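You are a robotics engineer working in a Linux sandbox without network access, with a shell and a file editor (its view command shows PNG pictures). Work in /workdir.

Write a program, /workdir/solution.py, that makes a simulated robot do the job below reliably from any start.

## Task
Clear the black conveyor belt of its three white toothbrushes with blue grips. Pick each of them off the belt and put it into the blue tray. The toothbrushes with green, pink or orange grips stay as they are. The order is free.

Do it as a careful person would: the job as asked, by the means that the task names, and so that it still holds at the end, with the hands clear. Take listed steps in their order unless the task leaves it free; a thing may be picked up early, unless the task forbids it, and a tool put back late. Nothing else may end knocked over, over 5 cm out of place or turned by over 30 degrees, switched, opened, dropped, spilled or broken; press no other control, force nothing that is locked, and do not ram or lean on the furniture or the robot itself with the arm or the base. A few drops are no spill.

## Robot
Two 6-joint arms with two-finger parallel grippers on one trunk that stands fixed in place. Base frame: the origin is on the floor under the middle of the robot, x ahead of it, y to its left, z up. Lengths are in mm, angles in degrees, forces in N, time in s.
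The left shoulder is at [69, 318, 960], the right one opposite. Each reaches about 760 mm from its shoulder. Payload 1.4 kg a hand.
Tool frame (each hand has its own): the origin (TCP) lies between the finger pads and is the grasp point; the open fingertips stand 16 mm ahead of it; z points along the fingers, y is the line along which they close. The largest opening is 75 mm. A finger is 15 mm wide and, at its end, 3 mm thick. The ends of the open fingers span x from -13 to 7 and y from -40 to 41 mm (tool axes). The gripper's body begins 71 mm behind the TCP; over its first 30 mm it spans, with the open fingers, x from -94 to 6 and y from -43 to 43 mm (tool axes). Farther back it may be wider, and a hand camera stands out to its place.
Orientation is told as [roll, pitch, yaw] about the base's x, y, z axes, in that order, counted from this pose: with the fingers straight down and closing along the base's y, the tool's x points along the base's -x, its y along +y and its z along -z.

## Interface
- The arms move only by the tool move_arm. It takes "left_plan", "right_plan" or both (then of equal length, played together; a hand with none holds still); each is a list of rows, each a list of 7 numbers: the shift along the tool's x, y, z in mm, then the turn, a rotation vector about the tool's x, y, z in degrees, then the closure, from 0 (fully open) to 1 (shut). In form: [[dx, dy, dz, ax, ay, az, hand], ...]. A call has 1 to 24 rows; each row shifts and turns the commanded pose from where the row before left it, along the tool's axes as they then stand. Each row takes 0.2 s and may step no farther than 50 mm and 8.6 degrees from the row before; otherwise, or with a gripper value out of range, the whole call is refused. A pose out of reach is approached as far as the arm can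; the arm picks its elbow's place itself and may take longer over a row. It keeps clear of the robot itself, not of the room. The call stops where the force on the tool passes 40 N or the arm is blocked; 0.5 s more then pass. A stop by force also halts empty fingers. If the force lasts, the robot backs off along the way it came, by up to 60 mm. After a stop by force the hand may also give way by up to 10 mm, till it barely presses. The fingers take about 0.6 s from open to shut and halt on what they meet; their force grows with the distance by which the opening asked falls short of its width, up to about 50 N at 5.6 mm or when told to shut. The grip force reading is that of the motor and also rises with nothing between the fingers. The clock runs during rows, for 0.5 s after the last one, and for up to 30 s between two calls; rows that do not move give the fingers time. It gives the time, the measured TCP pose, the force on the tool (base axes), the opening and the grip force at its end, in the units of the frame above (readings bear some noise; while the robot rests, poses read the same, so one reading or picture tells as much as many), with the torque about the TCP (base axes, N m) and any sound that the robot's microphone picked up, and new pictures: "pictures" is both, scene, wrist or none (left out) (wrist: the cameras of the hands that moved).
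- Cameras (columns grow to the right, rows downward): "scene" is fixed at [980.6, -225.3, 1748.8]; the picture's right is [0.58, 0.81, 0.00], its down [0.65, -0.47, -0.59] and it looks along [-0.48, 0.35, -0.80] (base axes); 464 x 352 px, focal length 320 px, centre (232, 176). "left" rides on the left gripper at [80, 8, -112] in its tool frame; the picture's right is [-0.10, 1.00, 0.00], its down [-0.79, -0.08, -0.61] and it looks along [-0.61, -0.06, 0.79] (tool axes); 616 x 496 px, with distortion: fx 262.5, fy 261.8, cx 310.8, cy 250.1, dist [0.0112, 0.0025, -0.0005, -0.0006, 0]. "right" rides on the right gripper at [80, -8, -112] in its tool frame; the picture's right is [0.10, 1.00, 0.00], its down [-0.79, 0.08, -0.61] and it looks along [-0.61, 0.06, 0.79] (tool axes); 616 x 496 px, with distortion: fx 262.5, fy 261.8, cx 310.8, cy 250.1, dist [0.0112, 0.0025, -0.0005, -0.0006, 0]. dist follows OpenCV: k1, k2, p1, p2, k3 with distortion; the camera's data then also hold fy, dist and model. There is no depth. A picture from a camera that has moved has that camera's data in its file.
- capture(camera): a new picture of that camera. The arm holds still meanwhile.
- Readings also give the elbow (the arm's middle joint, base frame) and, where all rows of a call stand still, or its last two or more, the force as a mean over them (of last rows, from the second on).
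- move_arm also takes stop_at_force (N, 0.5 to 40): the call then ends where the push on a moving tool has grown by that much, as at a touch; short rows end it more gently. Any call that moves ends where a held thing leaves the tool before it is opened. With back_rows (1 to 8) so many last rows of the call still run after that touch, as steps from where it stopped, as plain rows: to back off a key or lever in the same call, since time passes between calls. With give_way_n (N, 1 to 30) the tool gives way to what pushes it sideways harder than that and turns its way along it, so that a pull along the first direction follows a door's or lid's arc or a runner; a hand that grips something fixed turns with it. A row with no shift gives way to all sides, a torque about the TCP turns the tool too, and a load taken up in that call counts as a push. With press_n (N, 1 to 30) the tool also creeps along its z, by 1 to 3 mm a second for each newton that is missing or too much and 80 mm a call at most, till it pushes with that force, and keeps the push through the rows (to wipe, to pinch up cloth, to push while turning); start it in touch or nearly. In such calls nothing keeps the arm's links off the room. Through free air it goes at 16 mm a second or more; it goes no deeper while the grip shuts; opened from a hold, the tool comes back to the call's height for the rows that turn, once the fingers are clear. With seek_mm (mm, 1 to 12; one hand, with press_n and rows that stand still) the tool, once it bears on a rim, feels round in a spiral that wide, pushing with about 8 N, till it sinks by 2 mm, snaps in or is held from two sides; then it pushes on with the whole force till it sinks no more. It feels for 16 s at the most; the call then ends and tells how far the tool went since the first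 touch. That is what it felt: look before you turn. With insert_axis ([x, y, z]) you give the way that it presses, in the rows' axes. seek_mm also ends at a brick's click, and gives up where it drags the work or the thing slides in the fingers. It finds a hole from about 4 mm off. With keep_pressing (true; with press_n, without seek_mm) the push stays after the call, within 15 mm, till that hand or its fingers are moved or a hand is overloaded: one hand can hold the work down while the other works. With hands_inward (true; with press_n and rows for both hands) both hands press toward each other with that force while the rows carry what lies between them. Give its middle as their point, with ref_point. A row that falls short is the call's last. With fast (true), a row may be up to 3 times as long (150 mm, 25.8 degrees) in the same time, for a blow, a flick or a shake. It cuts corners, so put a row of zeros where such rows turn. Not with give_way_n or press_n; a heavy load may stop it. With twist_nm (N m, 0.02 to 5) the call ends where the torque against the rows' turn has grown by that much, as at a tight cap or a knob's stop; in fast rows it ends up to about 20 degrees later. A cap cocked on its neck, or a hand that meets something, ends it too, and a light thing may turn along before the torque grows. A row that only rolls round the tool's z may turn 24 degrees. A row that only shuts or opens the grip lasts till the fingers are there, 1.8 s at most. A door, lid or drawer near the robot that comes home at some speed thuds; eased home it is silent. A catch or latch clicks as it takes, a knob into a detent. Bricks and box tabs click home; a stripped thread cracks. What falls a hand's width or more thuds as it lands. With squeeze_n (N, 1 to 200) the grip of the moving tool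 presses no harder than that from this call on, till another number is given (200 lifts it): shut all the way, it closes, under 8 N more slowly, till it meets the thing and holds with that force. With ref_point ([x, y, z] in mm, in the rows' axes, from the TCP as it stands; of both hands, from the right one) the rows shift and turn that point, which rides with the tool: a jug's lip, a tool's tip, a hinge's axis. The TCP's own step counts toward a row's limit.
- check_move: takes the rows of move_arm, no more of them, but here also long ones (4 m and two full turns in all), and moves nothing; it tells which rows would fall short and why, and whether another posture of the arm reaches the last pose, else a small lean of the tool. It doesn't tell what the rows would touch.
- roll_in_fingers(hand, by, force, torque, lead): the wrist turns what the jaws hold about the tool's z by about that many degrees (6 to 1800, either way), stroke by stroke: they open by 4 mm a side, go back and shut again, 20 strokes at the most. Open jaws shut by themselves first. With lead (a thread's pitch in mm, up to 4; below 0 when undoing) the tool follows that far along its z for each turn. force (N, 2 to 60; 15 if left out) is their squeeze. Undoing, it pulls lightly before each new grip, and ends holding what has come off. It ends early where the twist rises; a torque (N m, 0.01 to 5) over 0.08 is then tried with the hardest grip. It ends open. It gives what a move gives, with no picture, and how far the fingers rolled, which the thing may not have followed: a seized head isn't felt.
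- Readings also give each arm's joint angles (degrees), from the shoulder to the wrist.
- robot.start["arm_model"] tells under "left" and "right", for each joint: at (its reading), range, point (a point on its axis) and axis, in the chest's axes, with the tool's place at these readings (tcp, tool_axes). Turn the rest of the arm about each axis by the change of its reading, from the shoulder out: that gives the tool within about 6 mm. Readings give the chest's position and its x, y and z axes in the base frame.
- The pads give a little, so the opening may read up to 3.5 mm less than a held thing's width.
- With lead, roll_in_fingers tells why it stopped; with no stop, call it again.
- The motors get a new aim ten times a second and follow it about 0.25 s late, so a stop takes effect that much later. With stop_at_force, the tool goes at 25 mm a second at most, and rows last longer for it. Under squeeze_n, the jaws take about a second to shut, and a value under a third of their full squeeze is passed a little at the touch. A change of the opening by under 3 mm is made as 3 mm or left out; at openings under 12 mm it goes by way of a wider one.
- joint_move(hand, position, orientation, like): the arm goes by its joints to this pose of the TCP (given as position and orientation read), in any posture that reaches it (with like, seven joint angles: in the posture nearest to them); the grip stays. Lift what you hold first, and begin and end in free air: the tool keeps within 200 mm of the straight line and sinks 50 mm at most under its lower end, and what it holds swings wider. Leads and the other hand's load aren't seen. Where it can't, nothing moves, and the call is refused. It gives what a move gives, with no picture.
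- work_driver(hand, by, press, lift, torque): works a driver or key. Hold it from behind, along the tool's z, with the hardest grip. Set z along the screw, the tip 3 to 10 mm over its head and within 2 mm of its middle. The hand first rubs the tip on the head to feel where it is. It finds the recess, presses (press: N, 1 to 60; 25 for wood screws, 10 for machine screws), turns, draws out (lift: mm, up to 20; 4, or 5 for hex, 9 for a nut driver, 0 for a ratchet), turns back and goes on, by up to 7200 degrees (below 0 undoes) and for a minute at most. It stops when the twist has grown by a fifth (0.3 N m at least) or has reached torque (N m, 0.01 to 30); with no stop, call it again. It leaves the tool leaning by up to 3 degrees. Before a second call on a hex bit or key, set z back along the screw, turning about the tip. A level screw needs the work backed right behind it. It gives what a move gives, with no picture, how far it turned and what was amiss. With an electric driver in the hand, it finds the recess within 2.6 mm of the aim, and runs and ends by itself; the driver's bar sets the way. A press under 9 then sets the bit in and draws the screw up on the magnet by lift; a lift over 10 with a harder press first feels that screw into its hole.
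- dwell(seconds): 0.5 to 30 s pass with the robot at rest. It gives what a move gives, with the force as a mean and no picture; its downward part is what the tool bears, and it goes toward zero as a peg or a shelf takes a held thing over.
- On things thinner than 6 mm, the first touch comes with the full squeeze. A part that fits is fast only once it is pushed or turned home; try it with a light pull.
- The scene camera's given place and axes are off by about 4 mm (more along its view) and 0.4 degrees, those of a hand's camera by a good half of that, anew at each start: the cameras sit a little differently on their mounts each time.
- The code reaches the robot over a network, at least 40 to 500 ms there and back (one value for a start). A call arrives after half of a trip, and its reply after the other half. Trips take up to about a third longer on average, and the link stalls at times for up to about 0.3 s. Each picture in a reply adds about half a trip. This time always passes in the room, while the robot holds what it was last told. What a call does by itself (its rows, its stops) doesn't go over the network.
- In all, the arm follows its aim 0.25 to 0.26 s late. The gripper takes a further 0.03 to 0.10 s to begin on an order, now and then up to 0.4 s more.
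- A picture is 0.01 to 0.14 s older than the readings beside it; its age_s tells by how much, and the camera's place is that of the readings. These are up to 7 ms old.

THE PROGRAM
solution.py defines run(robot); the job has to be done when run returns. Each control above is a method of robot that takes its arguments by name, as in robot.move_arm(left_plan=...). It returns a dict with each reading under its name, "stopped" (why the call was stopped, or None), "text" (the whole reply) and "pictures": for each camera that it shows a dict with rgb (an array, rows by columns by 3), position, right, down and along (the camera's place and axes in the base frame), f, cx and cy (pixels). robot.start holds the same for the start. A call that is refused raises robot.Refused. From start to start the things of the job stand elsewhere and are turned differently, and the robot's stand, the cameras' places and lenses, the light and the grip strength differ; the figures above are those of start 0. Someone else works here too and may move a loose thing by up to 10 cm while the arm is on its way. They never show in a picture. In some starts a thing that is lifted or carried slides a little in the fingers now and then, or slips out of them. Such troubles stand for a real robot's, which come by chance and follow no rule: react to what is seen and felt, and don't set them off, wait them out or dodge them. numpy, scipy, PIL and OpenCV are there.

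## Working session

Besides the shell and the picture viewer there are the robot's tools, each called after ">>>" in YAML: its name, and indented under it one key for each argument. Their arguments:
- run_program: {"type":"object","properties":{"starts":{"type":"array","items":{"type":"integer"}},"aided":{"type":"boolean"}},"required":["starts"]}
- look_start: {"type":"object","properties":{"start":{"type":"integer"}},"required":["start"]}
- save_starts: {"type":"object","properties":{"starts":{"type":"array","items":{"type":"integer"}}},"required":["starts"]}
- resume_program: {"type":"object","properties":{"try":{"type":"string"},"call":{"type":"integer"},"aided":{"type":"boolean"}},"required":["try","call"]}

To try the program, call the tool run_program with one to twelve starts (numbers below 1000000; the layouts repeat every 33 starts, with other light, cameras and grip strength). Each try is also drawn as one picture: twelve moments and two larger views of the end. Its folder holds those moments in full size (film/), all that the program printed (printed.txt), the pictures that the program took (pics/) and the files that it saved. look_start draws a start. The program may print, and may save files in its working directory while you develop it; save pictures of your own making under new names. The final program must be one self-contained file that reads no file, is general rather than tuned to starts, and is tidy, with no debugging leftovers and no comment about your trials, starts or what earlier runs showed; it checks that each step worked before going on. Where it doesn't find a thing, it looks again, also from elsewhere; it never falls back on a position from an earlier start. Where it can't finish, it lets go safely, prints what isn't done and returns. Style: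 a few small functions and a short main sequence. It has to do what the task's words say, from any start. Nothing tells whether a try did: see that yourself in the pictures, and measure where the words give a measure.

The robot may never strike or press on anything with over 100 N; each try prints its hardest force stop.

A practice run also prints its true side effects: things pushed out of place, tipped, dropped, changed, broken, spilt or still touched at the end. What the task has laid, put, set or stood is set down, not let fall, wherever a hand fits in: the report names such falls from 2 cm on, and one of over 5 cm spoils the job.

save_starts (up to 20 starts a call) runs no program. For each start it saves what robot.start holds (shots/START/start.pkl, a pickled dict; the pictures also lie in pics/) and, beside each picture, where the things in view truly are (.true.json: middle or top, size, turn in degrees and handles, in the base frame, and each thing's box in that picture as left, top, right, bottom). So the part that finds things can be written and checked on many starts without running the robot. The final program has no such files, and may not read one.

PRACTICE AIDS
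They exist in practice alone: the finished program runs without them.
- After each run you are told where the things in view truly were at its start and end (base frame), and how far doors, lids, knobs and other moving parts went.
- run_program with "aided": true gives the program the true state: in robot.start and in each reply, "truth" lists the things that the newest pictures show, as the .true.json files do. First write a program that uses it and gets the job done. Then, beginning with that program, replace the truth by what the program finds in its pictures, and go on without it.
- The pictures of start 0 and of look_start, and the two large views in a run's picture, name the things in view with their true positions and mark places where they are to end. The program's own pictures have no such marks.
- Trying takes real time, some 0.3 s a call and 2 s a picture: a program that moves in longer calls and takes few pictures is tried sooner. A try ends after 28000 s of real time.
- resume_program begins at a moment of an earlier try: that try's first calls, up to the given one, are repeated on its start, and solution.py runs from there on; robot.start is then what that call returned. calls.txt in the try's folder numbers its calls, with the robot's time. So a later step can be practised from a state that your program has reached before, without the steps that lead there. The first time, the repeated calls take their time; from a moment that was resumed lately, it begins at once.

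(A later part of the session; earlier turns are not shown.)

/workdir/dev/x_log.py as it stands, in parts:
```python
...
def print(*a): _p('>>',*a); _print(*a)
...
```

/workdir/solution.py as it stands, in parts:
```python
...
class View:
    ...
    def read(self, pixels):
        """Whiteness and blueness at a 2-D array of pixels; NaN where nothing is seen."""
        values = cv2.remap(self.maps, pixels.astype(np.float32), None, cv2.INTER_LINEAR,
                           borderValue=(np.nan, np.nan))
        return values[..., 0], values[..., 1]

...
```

```bash
cd /workdir; ls; wc -l solution.py; python -c "import ast;ast.parse(open('solution.py').read());print('ok')"; grep -n "open(\|pickle\|truth" solution.py
```

```text
dev
pics
runs
shots
solution.py
src
src_v0
src_v1
src_v2
src_v3
src_v4
start0
1156 solution.py
ok
```

>>> run_program:
  starts: [124,125,126,127,128,129,130,131,132,133,134,135]

```text
start 124: the program ran to its end; ended at 496 s after 273 calls; force stops 0; side effects: none; picture: runs/025_start124/film.png
truly, at the start (base frame, mm): blank toothbrush middle [632.0, 478.0, 909.0], turned 67.0 degrees; blue tray middle [667.0, -56.0, 841.0], turned 144.0 degrees; blank toothbrush middle [547.0, 504.0, 909.0], turned -126.0 degrees; blank toothbrush middle [493.0, 590.0, 909.0], turned 29.0 degrees
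truly, at the end (base frame, mm): blank toothbrush middle [624.0, -30.0, 843.0], turned 50.0 degrees; blue tray middle [664.0, -56.0, 841.0], turned 144.0 degrees; blank toothbrush middle [648.0, -54.0, 843.0], turned -130.0 degrees; blank toothbrush middle [681.0, -71.0, 843.0], turned 54.0 degrees; printer-side guard door middle [-152.0, 458.0, 1221.0], turned to 100.0 degrees (shut 0.0, open 100.0)
truly, parts that move: printer-side guard door turns from 0 (shut) to 100 (open) degrees: 100 at the start, 100 to 100 on the way, 100 at the end
Setback: the left hand was stopped: stopped in row 3 (left hand): the held thing left the tool; the commanded pose is now the measured one
Done: the brushes lie in the blue tray.

start 125: the program ran to its end; ended at 243 s after 137 calls; force stops 0; side effects: none; picture: runs/025_start125/film.png
truly, at the start (base frame, mm): blank toothbrush middle [587.0, 529.0, 909.0], turned -143.0 degrees; blue tray middle [560.0, -24.0, 841.0], turned 27.0 degrees; blank toothbrush middle [378.0, 585.0, 909.0], turned 47.0 degrees; blank toothbrush middle [538.0, 559.0, 909.0], turned 47.0 degrees
truly, at the end (base frame, mm): blank toothbrush middle [521.0, -47.0, 843.0], turned 117.0 degrees; blue tray middle [558.0, -26.0, 841.0], turned 27.0 degrees; blank toothbrush middle [586.0, -15.0, 843.0], turned -64.0 degrees; blank toothbrush middle [554.0, -32.0, 843.0], turned -63.0 degrees; blank green-grip toothbrush middle [611.0, 296.0, 843.0], turned 135.0 degrees; grey tray middle [626.0, 308.0, 841.0], turned 45.0 degrees; blank pink-grip toothbrush middle [642.0, 319.0, 843.0], turned 135.0 degrees
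Setback: the brush did not stay in the fingers
Done: the brushes lie in the blue tray.

start 126: the program ran to its end; ended at 226 s after 121 calls; force stops 0; side effects: none; picture: runs/025_start126/film.png
truly, at the start (base frame, mm): blank toothbrush middle [570.0, 399.0, 909.0], turned 35.0 degrees; blue tray middle [634.0, -74.0, 841.0], turned 107.0 degrees; blank toothbrush middle [517.0, 455.0, 909.0], turned -130.0 degrees; blank toothbrush middle [457.0, 504.0, 909.0], turned 64.0 degrees
truly, at the end (base frame, mm): blank toothbrush middle [643.0, -120.0, 843.0], turned 19.0 degrees; blue tray middle [632.0, -72.0, 841.0], turned 106.0 degrees; blank toothbrush middle [637.0, -91.0, 843.0], turned -168.0 degrees; blank toothbrush middle [619.0, -43.0, 843.0], turned 26.0 degrees
truly, parts that move: printer-side guard door turns from 0 (shut) to 100 (open) degrees: 100 at the start, 100 to 100 on the way, 100 at the end
Done: the brushes lie in the blue tray.

start 127: the program ran to its end; ended at 226 s after 121 calls; force stops 0; side effects: none; picture: runs/025_start127/film.png
truly, at the start (base frame, mm): blank toothbrush middle [445.0, 516.0, 909.0], turned 45.0 degrees; blue tray middle [482.0, 83.0, 841.0], turned -169.0 degrees; blank toothbrush middle [408.0, 548.0, 909.0], turned -127.0 degrees; blank toothbrush middle [396.0, 615.0, 909.0], turned -135.0 degrees
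truly, at the end (base frame, mm): blank toothbrush middle [432.0, 73.0, 843.0], turned -76.0 degrees; blue tray middle [482.0, 83.0, 841.0], turned -170.0 degrees; blank toothbrush middle [472.0, 81.0, 843.0], turned 97.0 degrees; blank toothbrush middle [507.0, 89.0, 843.0], turned 100.0 degrees; blank green-grip toothbrush middle [607.0, 299.0, 843.0], turned 135.0 degrees; grey tray middle [622.0, 311.0, 841.0], turned 45.0 degrees; blank pink-grip toothbrush middle [638.0, 322.0, 843.0], turned 135.0 degrees
Done: the brushes lie in the blue tray.

start 128: the program ran to its end; ended at 518 s after 244 calls; force stops 0; side effects: none; picture: runs/025_start128/film.png
truly, at the start (base frame, mm): blank toothbrush middle [536.0, 462.0, 909.0], turned -145.0 degrees; blue tray middle [619.0, -144.0, 841.0], turned 7.0 degrees; blank toothbrush middle [458.0, 501.0, 909.0], turned -128.0 degrees; blank toothbrush middle [438.0, 602.0, 909.0], turned 74.0 degrees
truly, at the end (base frame, mm): blank toothbrush middle [585.0, -153.0, 843.0], turned -86.0 degrees; blue tray middle [619.0, -144.0, 841.0], turned 7.0 degrees; blank toothbrush middle [607.0, -148.0, 843.0], turned -84.0 degrees; blank toothbrush middle [641.0, -147.0, 843.0], turned 98.0 degrees
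Setback: the brush is no longer where it lay
Done: the brushes lie in the blue tray.

start 129: the program ran to its end; ended at 253 s after 137 calls; force stops 0; side effects: none; picture: runs/025_start129/film.png
truly, at the start (base frame, mm): blank toothbrush middle [516.0, 445.0, 909.0], turned 45.0 degrees; blue tray middle [506.0, 26.0, 841.0], turned 153.0 degrees; blank toothbrush middle [506.0, 534.0, 909.0], turned -131.0 degrees; blank toothbrush middle [520.0, 624.0, 909.0], turned 45.0 degrees
truly, at the end (base frame, mm): blank toothbrush middle [496.0, 31.0, 843.0], turned 62.0 degrees; blue tray middle [503.0, 27.0, 841.0], turned 153.0 degrees; blank toothbrush middle [543.0, 4.0, 843.0], turned 65.0 degrees; blank toothbrush middle [465.0, 43.0, 843.0], turned 61.0 degrees
Setback: the left hand was stopped: stopped in row 3 (left hand): the held thing left the tool; the commanded pose is now the measured one
Done: the brushes lie in the blue tray.

start 130: the program ran to its end; ended at 257 s after 131 calls; force stops 0; side effects: none; picture: runs/025_start130/film.png
truly, at the start (base frame, mm): blank toothbrush middle [552.0, 410.0, 909.0], turned 45.0 degrees; blue tray middle [588.0, -55.0, 841.0], turned -9.0 degrees; blank toothbrush middle [509.0, 453.0, 909.0], turned 45.0 degrees; blank toothbrush middle [484.0, 567.0, 909.0], turned -161.0 degrees
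truly, at the end (base frame, mm): blank toothbrush middle [579.0, -48.0, 843.0], turned -101.0 degrees; blue tray middle [587.0, -55.0, 841.0], turned -10.0 degrees; blank toothbrush middle [551.0, -44.0, 843.0], turned -99.0 degrees; blank toothbrush middle [605.0, -49.0, 843.0], turned 81.0 degrees
truly, parts that move: printer-side guard door turns from 0 (shut) to 100 (open) degrees: 100 at the start, 100 to 100 on the way, 100 at the end
Setback: the brush is no longer where it lay
Done: the brushes lie in the blue tray.

start 131: the program ran to its end; ended at 265 s after 124 calls; force stops 0; side effects: none; picture: runs/025_start131/film.png
truly, at the start (base frame, mm): blank toothbrush middle [506.0, 465.0, 909.0], turned -120.0 degrees; blue tray middle [660.0, -17.0, 841.0], turned -139.0 degrees; blank toothbrush middle [497.0, 542.0, 909.0], turned -133.0 degrees; blank toothbrush middle [383.0, 581.0, 909.0], turned -137.0 degrees
truly, at the end (base frame, mm): blank toothbrush middle [657.0, -22.0, 843.0], turned 132.0 degrees; blue tray middle [659.0, -19.0, 841.0], turned -138.0 degrees; blank toothbrush middle [676.0, -4.0, 843.0], turned 133.0 degrees; blank toothbrush middle [640.0, -41.0, 843.0], turned 133.0 degrees
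Done: the brushes lie in the blue tray.

start 132: the program ran to its end; ended at 402 s after 248 calls; force stops 0; side effects: none; picture: runs/025_start132/film.png
truly, at the start (base frame, mm): blank toothbrush middle [552.0, 481.0, 909.0], turned 45.0 degrees; blue tray middle [705.0, -73.0, 841.0], turned -117.0 degrees; blank toothbrush middle [515.0, 528.0, 909.0], turned -150.0 degrees; blank toothbrush middle [436.0, 622.0, 909.0], turned 59.0 degrees
truly, at the end (base frame, mm): blank toothbrush middle [712.0, -64.0, 843.0], turned -29.0 degrees; blue tray middle [702.0, -75.0, 841.0], turned -117.0 degrees; blank toothbrush middle [681.0, -130.0, 843.0], turned -27.0 degrees; blank toothbrush middle [691.0, -105.0, 843.0], turned -29.0 degrees
Done: the brushes lie in the blue tray.

start 133: the program ran to its end; ended at 277 s after 149 calls; force stops 0; side effects: none; picture: runs/025_start133/film.png
truly, at the start (base frame, mm): blank toothbrush middle [574.0, 506.0, 909.0], turned -133.0 degrees; blue tray middle [518.0, 12.0, 841.0], turned -150.0 degrees; blank toothbrush middle [384.0, 571.0, 909.0], turned 37.0 degrees; blank toothbrush middle [486.0, 537.0, 909.0], turned 24.0 degrees
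truly, at the end (base frame, mm): blank toothbrush middle [480.0, -12.0, 843.0], turned 120.0 degrees; blue tray middle [517.0, 9.0, 841.0], turned -150.0 degrees; blank toothbrush middle [543.0, 22.0, 843.0], turned -60.0 degrees; blank toothbrush middle [511.0, 4.0, 843.0], turned -62.0 degrees; blank green-grip toothbrush middle [621.0, 286.0, 843.0], turned 135.0 degrees; grey tray middle [636.0, 298.0, 841.0], turned 45.0 degrees
Setback: the left hand was stopped: stopped in row 7 (left hand): the held thing left the tool; the commanded pose is now the measured one
Setback: the brush is no longer where it lay
Done: the brushes lie in the blue tray.

start 134: the program ran to its end; ended at 288 s after 150 calls; force stops 0; side effects: blank toothbrush was let fall 2 cm into its place; picture: runs/025_start134/film.png
truly, at the start (base frame, mm): blank toothbrush middle [547.0, 427.0, 909.0], turned 42.0 degrees; blue tray middle [584.0, -55.0, 841.0], turned -159.0 degrees; blank toothbrush middle [509.0, 453.0, 909.0], turned 45.0 degrees; blank toothbrush middle [483.0, 500.0, 909.0], turned 37.0 degrees
truly, at the end (base frame, mm): blank toothbrush middle [579.0, -64.0, 843.0], turned -70.0 degrees; blue tray middle [590.0, -58.0, 841.0], turned -159.0 degrees; blank toothbrush middle [543.0, -67.0, 843.0], turned -67.0 degrees; blank toothbrush middle [605.0, -55.0, 843.0], turned -71.0 degrees
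truly, parts that move: printer-side guard door turns from 0 (shut) to 100 (open) degrees: 100 at the start, 100 to 100 on the way, 100 at the end
Setback: the left hand was stopped: stopped in row 1 (left hand): the held thing left the tool; the commanded pose is now the measured one
Done: the brushes lie in the blue tray.

start 135: the simulator could not run this start; take another
```

View /workdir/runs/025_start134/film.png

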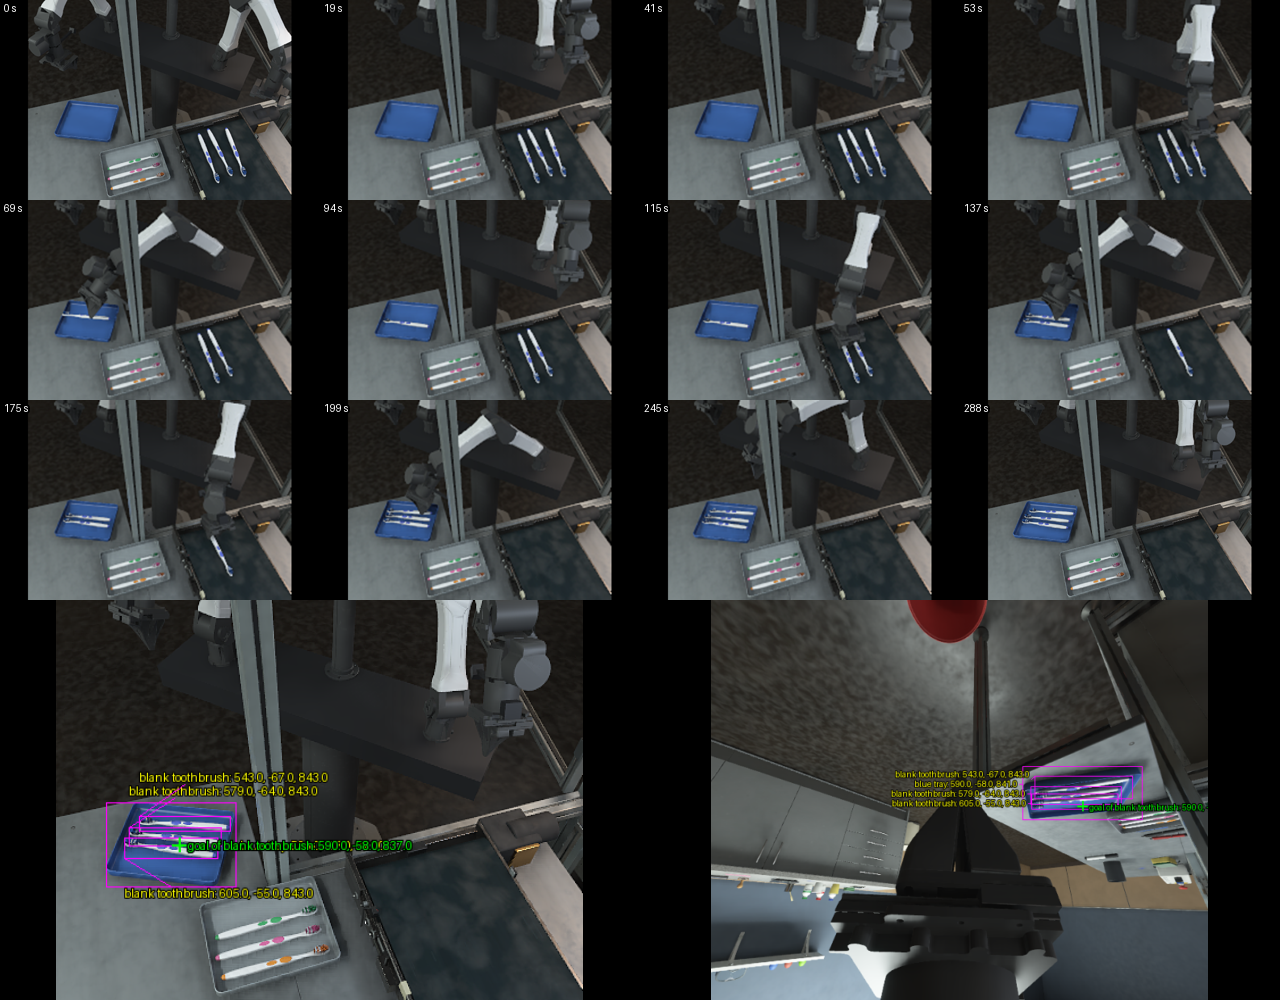

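```bash
cd /workdir/runs; ls 025_start134 025_start134/film; ls 025_start134/pics | tail -20; cat 025_start134/printed.txt; cut -c1-200 025_start134/calls.txt | sed -n 1,160p
```

```text
025_start134:
calls.txt
film
film.png
pics
printed.txt
solution.py

025_start134/film:
00_0s.png
01_19s.png
02_41s.png
03_53s.png
04_69s.png
05_94s.png
06_115s.png
07_137s.png
08_175s.png
09_199s.png
10_245s.png
11_288s.png
130_left.json
130_left.png
132_left.json
132_left.png
146_left.json
146_left.png
150_left.json
150_left.png
152_left.json
152_left.png
164_left.json
164_left.png
170_left.json
170_left.png
173_left.json
173_left.png
176_left.json
176_left.png
178_left.json
178_left.png
Setback: the left hand was stopped: stopped in row 1 (left hand): the held thing left the tool; the commanded pose is now the measured one
Done: the brushes lie in the blue tray.
1 1.3 s move_arm
2 3.2 s move_arm
3 6.4 s move_arm
4 7.3 s move_arm
5 9.4 s move_arm
6 10.4 s move_arm
7 12.1 s move_arm
8 13.4 s move_arm
9 15.2 s move_arm
10 18.9 s move_arm
11 19.9 s move_arm
12 22.2 s move_arm
13 23.1 s move_arm
14 25.6 s move_arm
15 30.8 s move_arm
16 31.8 s move_arm
17 41.0 s move_arm
18 42.6 s move_arm
19 43.5 s move_arm
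20 44.9 s move_arm
21 45.8 s move_arm
22 47.0 s move_arm
23 48.0 s move_arm
24 48.9 s move_arm
25 49.9 s move_arm
26 50.8 s move_arm
27 51.8 s move_arm
28 52.7 s move_arm
29 53.7 s move_arm
30 55.2 s move_arm
31 56.2 s move_arm
32 57.5 s move_arm
33 58.6 s move_arm
34 62.8 s move_arm
35 63.8 s move_arm
36 67.4 s move_arm
37 68.3 s move_arm
38 69.5 s move_arm
39 70.4 s move_arm
40 71.5 s move_arm
41 72.5 s move_arm
42 73.5 s move_arm
43 74.4 s move_arm
44 75.4 s move_arm
45 76.3 s move_arm
46 77.9 s move_arm
47 78.8 s move_arm
48 80.0 s move_arm
49 81.5 s move_arm
50 83.7 s move_arm
51 84.6 s move_arm
52 93.5 s move_arm
53 94.5 s move_arm
54 103.2 s move_arm
55 105.4 s move_arm
56 106.4 s move_arm
57 107.8 s move_arm
58 108.8 s move_arm
59 109.9 s move_arm
60 110.9 s move_arm
61 111.8 s move_arm
62 112.8 s move_arm
63 113.8 s move_arm
64 114.7 s move_arm
65 115.7 s move_arm
66 116.8 s move_arm
67 118.4 s move_arm
68 119.3 s move_arm
69 120.6 s move_arm
70 121.8 s move_arm
71 126.9 s move_arm
72 127.9 s move_arm
73 129.2 s move_arm
74 130.2 s move_arm
75 131.4 s move_arm
76 132.3 s move_arm
77 133.3 s move_arm
78 134.2 s move_arm
79 135.2 s move_arm
80 136.9 s move_arm
81 137.9 s move_arm
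82 139.1 s move_arm
83 140.6 s move_arm
84 142.6 s move_arm
85 143.5 s move_arm
86 154.8 s move_arm
87 155.8 s move_arm
88 165.8 s move_arm
89 167.7 s move_arm
90 168.7 s move_arm
91 170.1 s move_arm
92 171.0 s move_arm
93 172.2 s move_arm
94 173.1 s move_arm
95 174.1 s move_arm
96 175.0 s move_arm
97 176.0 s move_arm
98 176.9 s move_arm
99 177.9 s move_arm
100 178.8 s move_arm
101 180.4 s move_arm
102 181.4 s move_arm
103 182.7 s move_arm
104 183.8 s move_arm
105 189.1 s move_arm
106 190.0 s move_arm
107 191.2 s move_arm
108 192.1 s move_arm
109 193.3 s move_arm
110 194.2 s move_arm
111 195.2 s move_arm
112 196.1 s move_arm
113 197.1 s move_arm
114 198.1 s move_arm
115 199.1 s move_arm
116 200.7 s move_arm
117 201.6 s move_arm
118 202.8 s move_arm
119 204.4 s move_arm
120 206.3 s move_arm
121 207.3 s move_arm
122 220.7 s move_arm
123 222.4 s move_arm
124 223.4 s move_arm
125 225.0 s move_arm
126 226.0 s move_arm
127 227.1 s move_arm
128 228.1 s move_arm
129 229.1 s move_arm
130 230.0 s move_arm
131 231.0 s move_arm
132 231.9 s move_arm
133 232.9 s move_arm
134 233.8 s move_arm
135 234.8 s move_arm
136 236.4 s move_arm
137 237.3 s move_arm
138 238.6 s move_arm
139 239.8 s move_arm
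140 241.4 s move_arm
141 242.8 s move_arm
142 244.5 s move_arm
143 245.5 s move_arm
144 255.3 s move_arm
145 256.3 s move_arm
146 266.9 s move_arm
147 267.9 s move_arm
148 279.7 s move_arm
149 280.6 s move_arm
150 288.0 s move_arm
```

```bash
cd /workdir/runs; ls 025_start134/pics | grep png | tr '\n' ' '; python - <<'E'
from PIL import Image, ImageDraw
import glob
fs=sorted(glob.glob('025_start134/pics/*left.png'))[-10:]
W,H=616,496
s=0.62
w,h=int(W*s),int(H*s)
m=Image.new('RGB',(w*4,h*3))
for i,f in enumerate(fs):
    im=Image.open(f).convert('RGB').resize((w,h)); ImageDraw.Draw(im).text((4,4),f.split('/')[-1],fill='yellow'); m.paste(im,((i%4)*w,(i//4)*h))
m.save('/tmp/a.png')
ims=[]
for n in range(124,135):
    f=sorted(glob.glob(f'025_start{n}/film/*.png'))[-1]
    im=Image.open(f).convert('RGB'); ImageDraw.Draw(im).text((4,4),str(n),fill='yellow'); ims.append(im)
w,h=ims[0].size
print(w,h)
w2,h2=420,int(420*h/w)
m=Image.new('RGB',(w2*4,h2*3))
for i,im in enumerate(ims): m.paste(im.resize((w2,h2)),((i%4)*w2,(i//4)*h2))
m.save('/tmp/b.png')
E
```

```text
000_left.png 000_right.png 000_scene.png 005_right.png 007_right.png 014_left.png 016_left.png 021_left.png 025_left.png 027_left.png 039_left.png 044_left.png 047_left.png 050_left.png 064_left.png 067_left.png 071_left.png 073_left.png 085_left.png 090_left.png 093_left.png 105_left.png 108_left.png 112_left.png 114_left.png 125_left.png 130_left.png 132_left.png 146_left.png 150_left.png 152_left.png 164_left.png 170_left.png 173_left.png 176_left.png 178_left.png 640 400
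```

View /tmp/a.png

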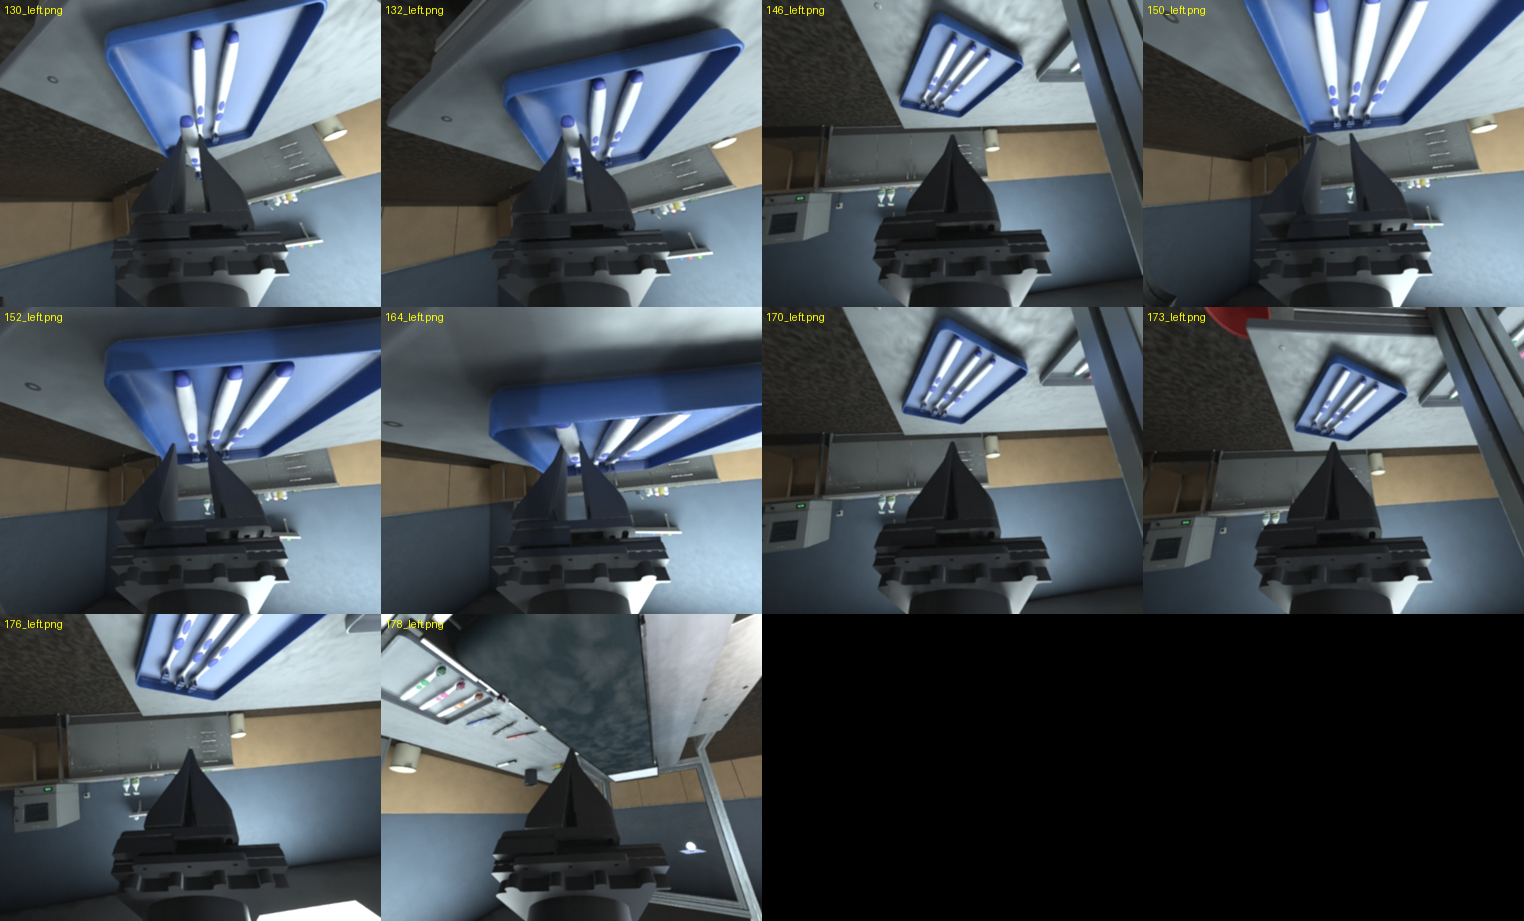

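View /tmp/b.png

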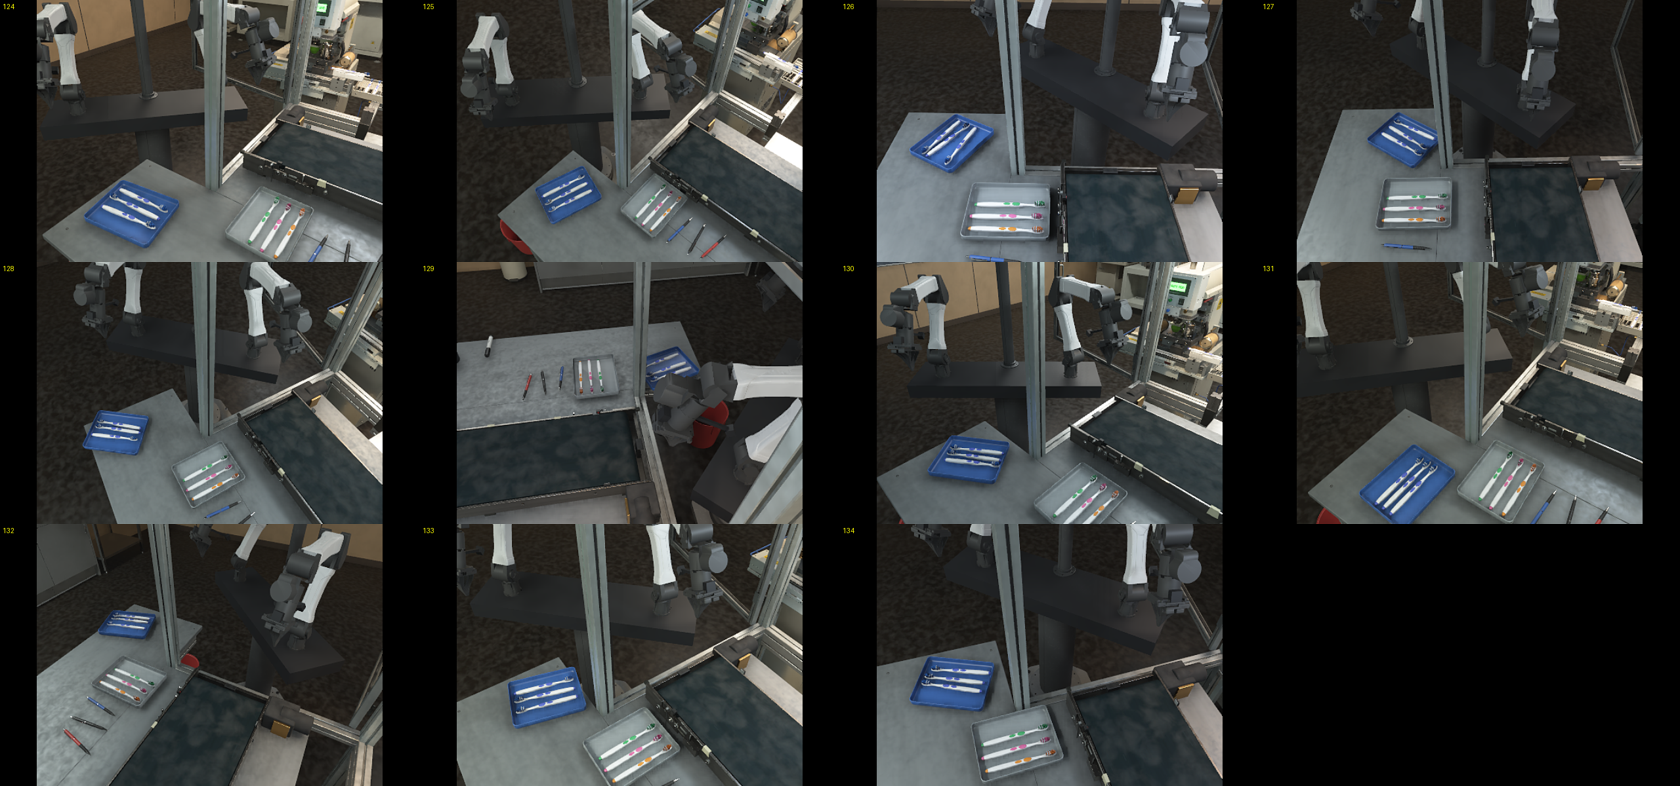

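```bash
cd /workdir; cat src/e_job.py; cat dev/mk.sh
```

```text
# ---------------------------------------------------------------- the job

PARKED = {"left": 35, "right": -5}
MOST_STEPS, MOST_SETBACKS, MOST_TOUCH_UPS = 40, 12, 3

# The soft wrist lets the fingers slide ahead as they touch down: the arm's reach, and how far.
OVERSHOOT = (540.0, 650.0), (0.5, 7.0)


def survey(hand, bearings):
    """Look round from near the shoulder, and learn how the hand sits off its readings."""
    hand.bend = np.zeros(3)
    hand.go(hand.pose.shifted(max(0, BELT_Z + 75 - hand.pose.p[2]) * UP))
    hand.open_to(0)
    views = []
    for toward in bearings:
        hand.go(hand.station(220, toward, 1040, 25))
        views.append(hand.look())
    hand.bend = find_bend(views, hand.shoulder)
    for view in views:
        view.move_to(hand.true(view.tool))
    hand.go(hand.station(220, PARKED[hand.name], 1020, 25))
    return views


def laying_pose(hand, spot, roll):
    """The tool's pose at which the brush that it holds lies on a spot."""
    pose = spot.then(rolled(roll)).then(hand.hold.grip)
    slide = np.interp(hand.radius(pose), *OVERSHOOT) * np.sign(hand.hold.grip.R[0, 2])
    return pose.shifted(-slide * spot.R[:, 0])


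class Job:
    """What is known of the workplace, and the steps of the work."""

    def __init__(self, robot):
        self.scene = View(robot.start, "scene")
        self.left, self.right = self.hands = Hand(robot, "left"), Hand(robot, "right")
        self.plan = self.tray = self.tray_seen_by = self.busy = None
        self.contents, self.leads = [], []
        self.counted, self.touch_ups, self.shaken = 0, 0, False

    @property
    def inside(self):
        return [self.tray.then(brush) for brush in self.contents]

    def on_table(self, across):
        return self.plan.bench(120, across, TABLE_Z)

    def on_belt(self, along):
        return self.plan.bench(along, np.mean(BELT_SIDES), BELT_Z)

    def get_bearings(self):
        """Find the bench and the tray."""
        views = survey(self.right, (45, 5)) + survey(self.left, (35, -10))
        self.plan = Planner(self.hands, find_bench(views + [self.scene]))
        self.tray = find_tray(self.scene, self.on_table(200), 280)[1]
        if not self.note_tray(None, views[-1]):
            self.leads = self.table_places(self.left)

    def park(self):
        if self.busy:
            self.travel(self.busy, self.busy.station(220, PARKED[self.busy.name], 1020, 25))
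            self.busy = None

    def travel(self, hand, target):
        """Go to a pose in free air, with the other arm out of the way."""
        if hand is not self.busy:
            self.park()
            self.busy = hand
        if self.plan.side(hand, hand.pose.p) == self.plan.side(hand, target.p):
            hand.go(target)
        else:
            hand.go(*self.plan.round_post(hand, target), target, step=48)

    def look(self, hand, point):
        self.travel(hand, self.plan.viewpoint(hand, point))
        return hand.look()

    def note_tray(self, hand, view):
        """Take the tray's pose from a picture. False if it does not show well."""
        share, tray = find_tray(view, self.on_table(200), 280)
        if share > 0.8:
            flipped = abs(wrap(tray.heading - self.tray.heading)) > 90
            self.tray, self.tray_seen_by = tray.then(level((0, 0, 0), 180 * flipped)), hand
        return share > 0.8

    def note_contents(self, laid, seen):
        """Keep the brushes seen in the tray, and those laid there that the picture hides."""
        hidden = [old for old in self.inside if all(length(old.p - new.p) > 20 for new in seen)]
        kept = laid + hidden[:max(0, len(self.contents) - len(laid))]
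        self.contents = [self.tray.inverse().then(brush) for brush in kept]

    def table_places(self, hand):
        return [(hand, point) for point in
                (self.tray.p * FLAT + TABLE_Z * UP, self.on_table(110), self.on_table(290))]

    def loose_brushes(self, hand, point):
        """Look at a place. Notes what lies in the tray, and gives the brushes outside it."""
        view = self.look(hand, point)
        if point[2] == BELT_Z:
            return list(filter(self.plan.lies_on_belt, find_brushes(view, point, 230, 0.45)))
        tray_shows = self.note_tray(hand, view)
        if tray_shows:
            point = point * FLAT + (self.tray.p[2] + TRAY_FLOOR / 2) * UP
        brushes = find_brushes(view, point, 230, 0.58, self.inside)
        laid = [brush for brush in brushes if in_tray(self.tray, brush)]
        if tray_shows and length(point - self.tray.p) < 110:
            if self.touch_ups < MOST_TOUCH_UPS:
                flat = [brush for brush in laid if not on_rim(view, self.tray, brush)]
                laid, self.touch_ups = flat, self.touch_ups + (len(flat) < len(laid))
            self.note_contents(laid, brushes)
        self.counted = max(self.counted, len(laid))
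        return [brush for brush in brushes if all(brush is not other for other in laid)]

    def places(self):
        """Where to look: at the leads, at the belt and, while a brush is missing, all round."""
        yield from self.leads + [(self.left, self.on_belt(500))]
        for place in ([(self.left, self.on_belt(along)) for along in (400, 620)]
                      + self.table_places(self.left) + self.table_places(self.right)):
            if self.counted < BRUSHES:
                yield place

    def ways_on(self, hand, grips, onward, detour=0):
        """For each grip the better of laying the brush in the tray, or on the table on its way."""
        direct = self.plan.into_tray(hand, grips, self.tray, self.inside)
        relayed = self.plan.onto_table(hand, grips, self.tray, self.inside, onward)
        return [one if one.cost + detour < other.cost or other.cost >= HOPELESS else other
                for one, other in zip(direct, relayed)]

    def onward(self):
        """For each hand and grip the cost of laying a brush in the tray."""
        return {hand: np.array([plan.cost for plan in
                                self.plan.into_tray(hand, self.plan.grips, self.tray, self.inside)])
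                for hand in self.hands}

    def choose(self, seer, brushes):
        """The cost, hand, brush and grip with which a brush gets to the tray most easily."""
        onward, options = self.onward(), []
        for hand in self.hands:
            later = np.array([plan.cost for plan in self.ways_on(hand, self.plan.grips, onward)])
            later += OTHER_HAND_COST * (hand is not seer)
            for brush in brushes:
                others = self.inside + [other for other in brushes if other is not brush]
                rods = self.plan.rods(self.tray, others)
                costs = self.plan.pick_costs(hand, stack([upright(brush)]), rods)[0] + later
                options.append((costs.min(), hand, brush, costs.argmin()))
        return min(options, key=lambda option: option[0])

    def pick(self, hand, brush, number):
        """Close in on a brush by sight, grip and lift it. A grip that fails becomes dearer."""
        grip = self.plan.grips.take(number)
        self.plan.grip_costs[number] += FAILED_GRIP_COST
        hand.open_to(OPENING)
        for height in (65, 28):
            self.travel(hand, hand.eased(upright(brush).then(grip).shifted(height * UP)))
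            brush = track_brush(hand.look(), brush)
        if hand.lower(upright(brush).then(grip), -12) > 11:
            raise Trouble("the fingers came down on something")
        hand.open_to(0)
        hand.hold, self.counted = Hold(grip, hand.picture(), marks_show=brush.R[2, 2] > 0.7), 0
        hand.lift(20)
        hand.lift(45)
        if not hand.holds:
            raise Trouble("the brush did not stay in the fingers")
        self.plan.grip_costs[number] -= FAILED_GRIP_COST

    def lay(self, hand, plan, wherever=False):
        """Set the brush down in the tray or on the table; if need be, wherever it bears."""
        if plan.cost >= HOPELESS:
            raise Trouble("there is no place to lay the brush")
        spot, place = plan.spot, self.tray.inverse().then(plan.spot)
        to_tray = in_tray(self.tray, spot)
        for height in (70, 34):
            self.travel(hand, hand.eased(laying_pose(hand, spot, plan.roll).shifted(height * UP)))
            view = hand.look()
            if to_tray:
                self.tray = track_tray(view, self.tray)
                spot = self.tray.then(place)
        enough, too_high = (4.5, 12) if to_tray else (-12, 18)
        if hand.lower(laying_pose(hand, spot, plan.roll), enough) > too_high and not wherever:
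            hand.hold.failures += 1
            raise Trouble("the brush came down on something")
        if to_tray:
            self.contents.append(place)
        self.leads = [(hand, (self.tray if to_tray else spot).p * FLAT + TABLE_Z * UP)]
        hand.let_go()

    def deliver(self, hand):
        """Take the brush in the hand to the tray, or a stage on the way there."""
        sightings = (self.note_tray(hand, self.look(*place)) for place in self.table_places(hand))
        if self.tray_seen_by is not hand and not any(sightings):
            raise Trouble("the blue tray is not to be seen")
        detour = FAILED_LAY_COST * hand.hold.failures
        self.lay(hand, self.ways_on(hand, stack([hand.hold.grip]), self.onward(), detour)[0])

    def fetch(self):
        """Look for a brush outside the tray and take it. False if there is none in reach."""
        for seer, point in self.places():
            brushes = self.loose_brushes(seer, point)
            if not brushes:
                continue
            cost, hand, brush, grip = self.choose(seer, brushes)
            if cost < HOPELESS:
                self.leads = [(hand, brush.p * FLAT + point * UP)]
                if hand is seer:
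                    self.pick(hand, brush, grip)
                return True
        return False

    def recover(self):
        """After a setback: get clear, and note where a lost brush may lie."""
        hand, self.shaken = self.busy, False
        if hand and self.plan.side(hand, hand.pose.p) < 0:
            self.tray_seen_by = None
            if hand.hold and not hand.holds:
                self.leads = self.table_places(hand)
        if hand and not hand.holds:
            hand.hold = None
        if hand and hand.pose.p[2] < 980:
            hand.lift(40)

    def step(self):
        """Do the next thing. False once there is nothing left to do."""
        if self.shaken:
            self.recover()
        if self.plan is None:
            self.get_bearings()
        if self.busy and self.busy.holds:
            self.deliver(self.busy)
            return True
        return self.fetch()

    def leave(self):
        """Lay on the table what a hand still holds, and draw back."""
        if self.shaken:
            self.recover()
        hand = self.busy
        if hand and hand.holds:
            plans = self.plan.onto_table(hand, stack([hand.hold.grip]), self.tray, self.inside)
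            self.lay(hand, plans[0], wherever=True)
        self.park()


def run(robot):
    job, setbacks = Job(robot), 0
    for _ in range(MOST_STEPS):
        try:
            if setbacks > MOST_SETBACKS or not job.step():
                break
        except (Trouble, robot.Refused) as trouble:
            print("Setback:", trouble)
            job.shaken, setbacks = True, setbacks + 1
    try:
        job.leave()
    except (Trouble, robot.Refused) as trouble:
        print("Could not draw back:", trouble)
    if job.counted < BRUSHES:
        print(f"Not done: only {job.counted} of the {BRUSHES} brushes were seen in the tray.")
    else:
        print("Done: the brushes lie in the blue tray.")
#!/bin/bash
cd /workdir; dev/build.sh; cat dev/sol.py dev/x_log.py > solution.py; python -c "import solution"
```

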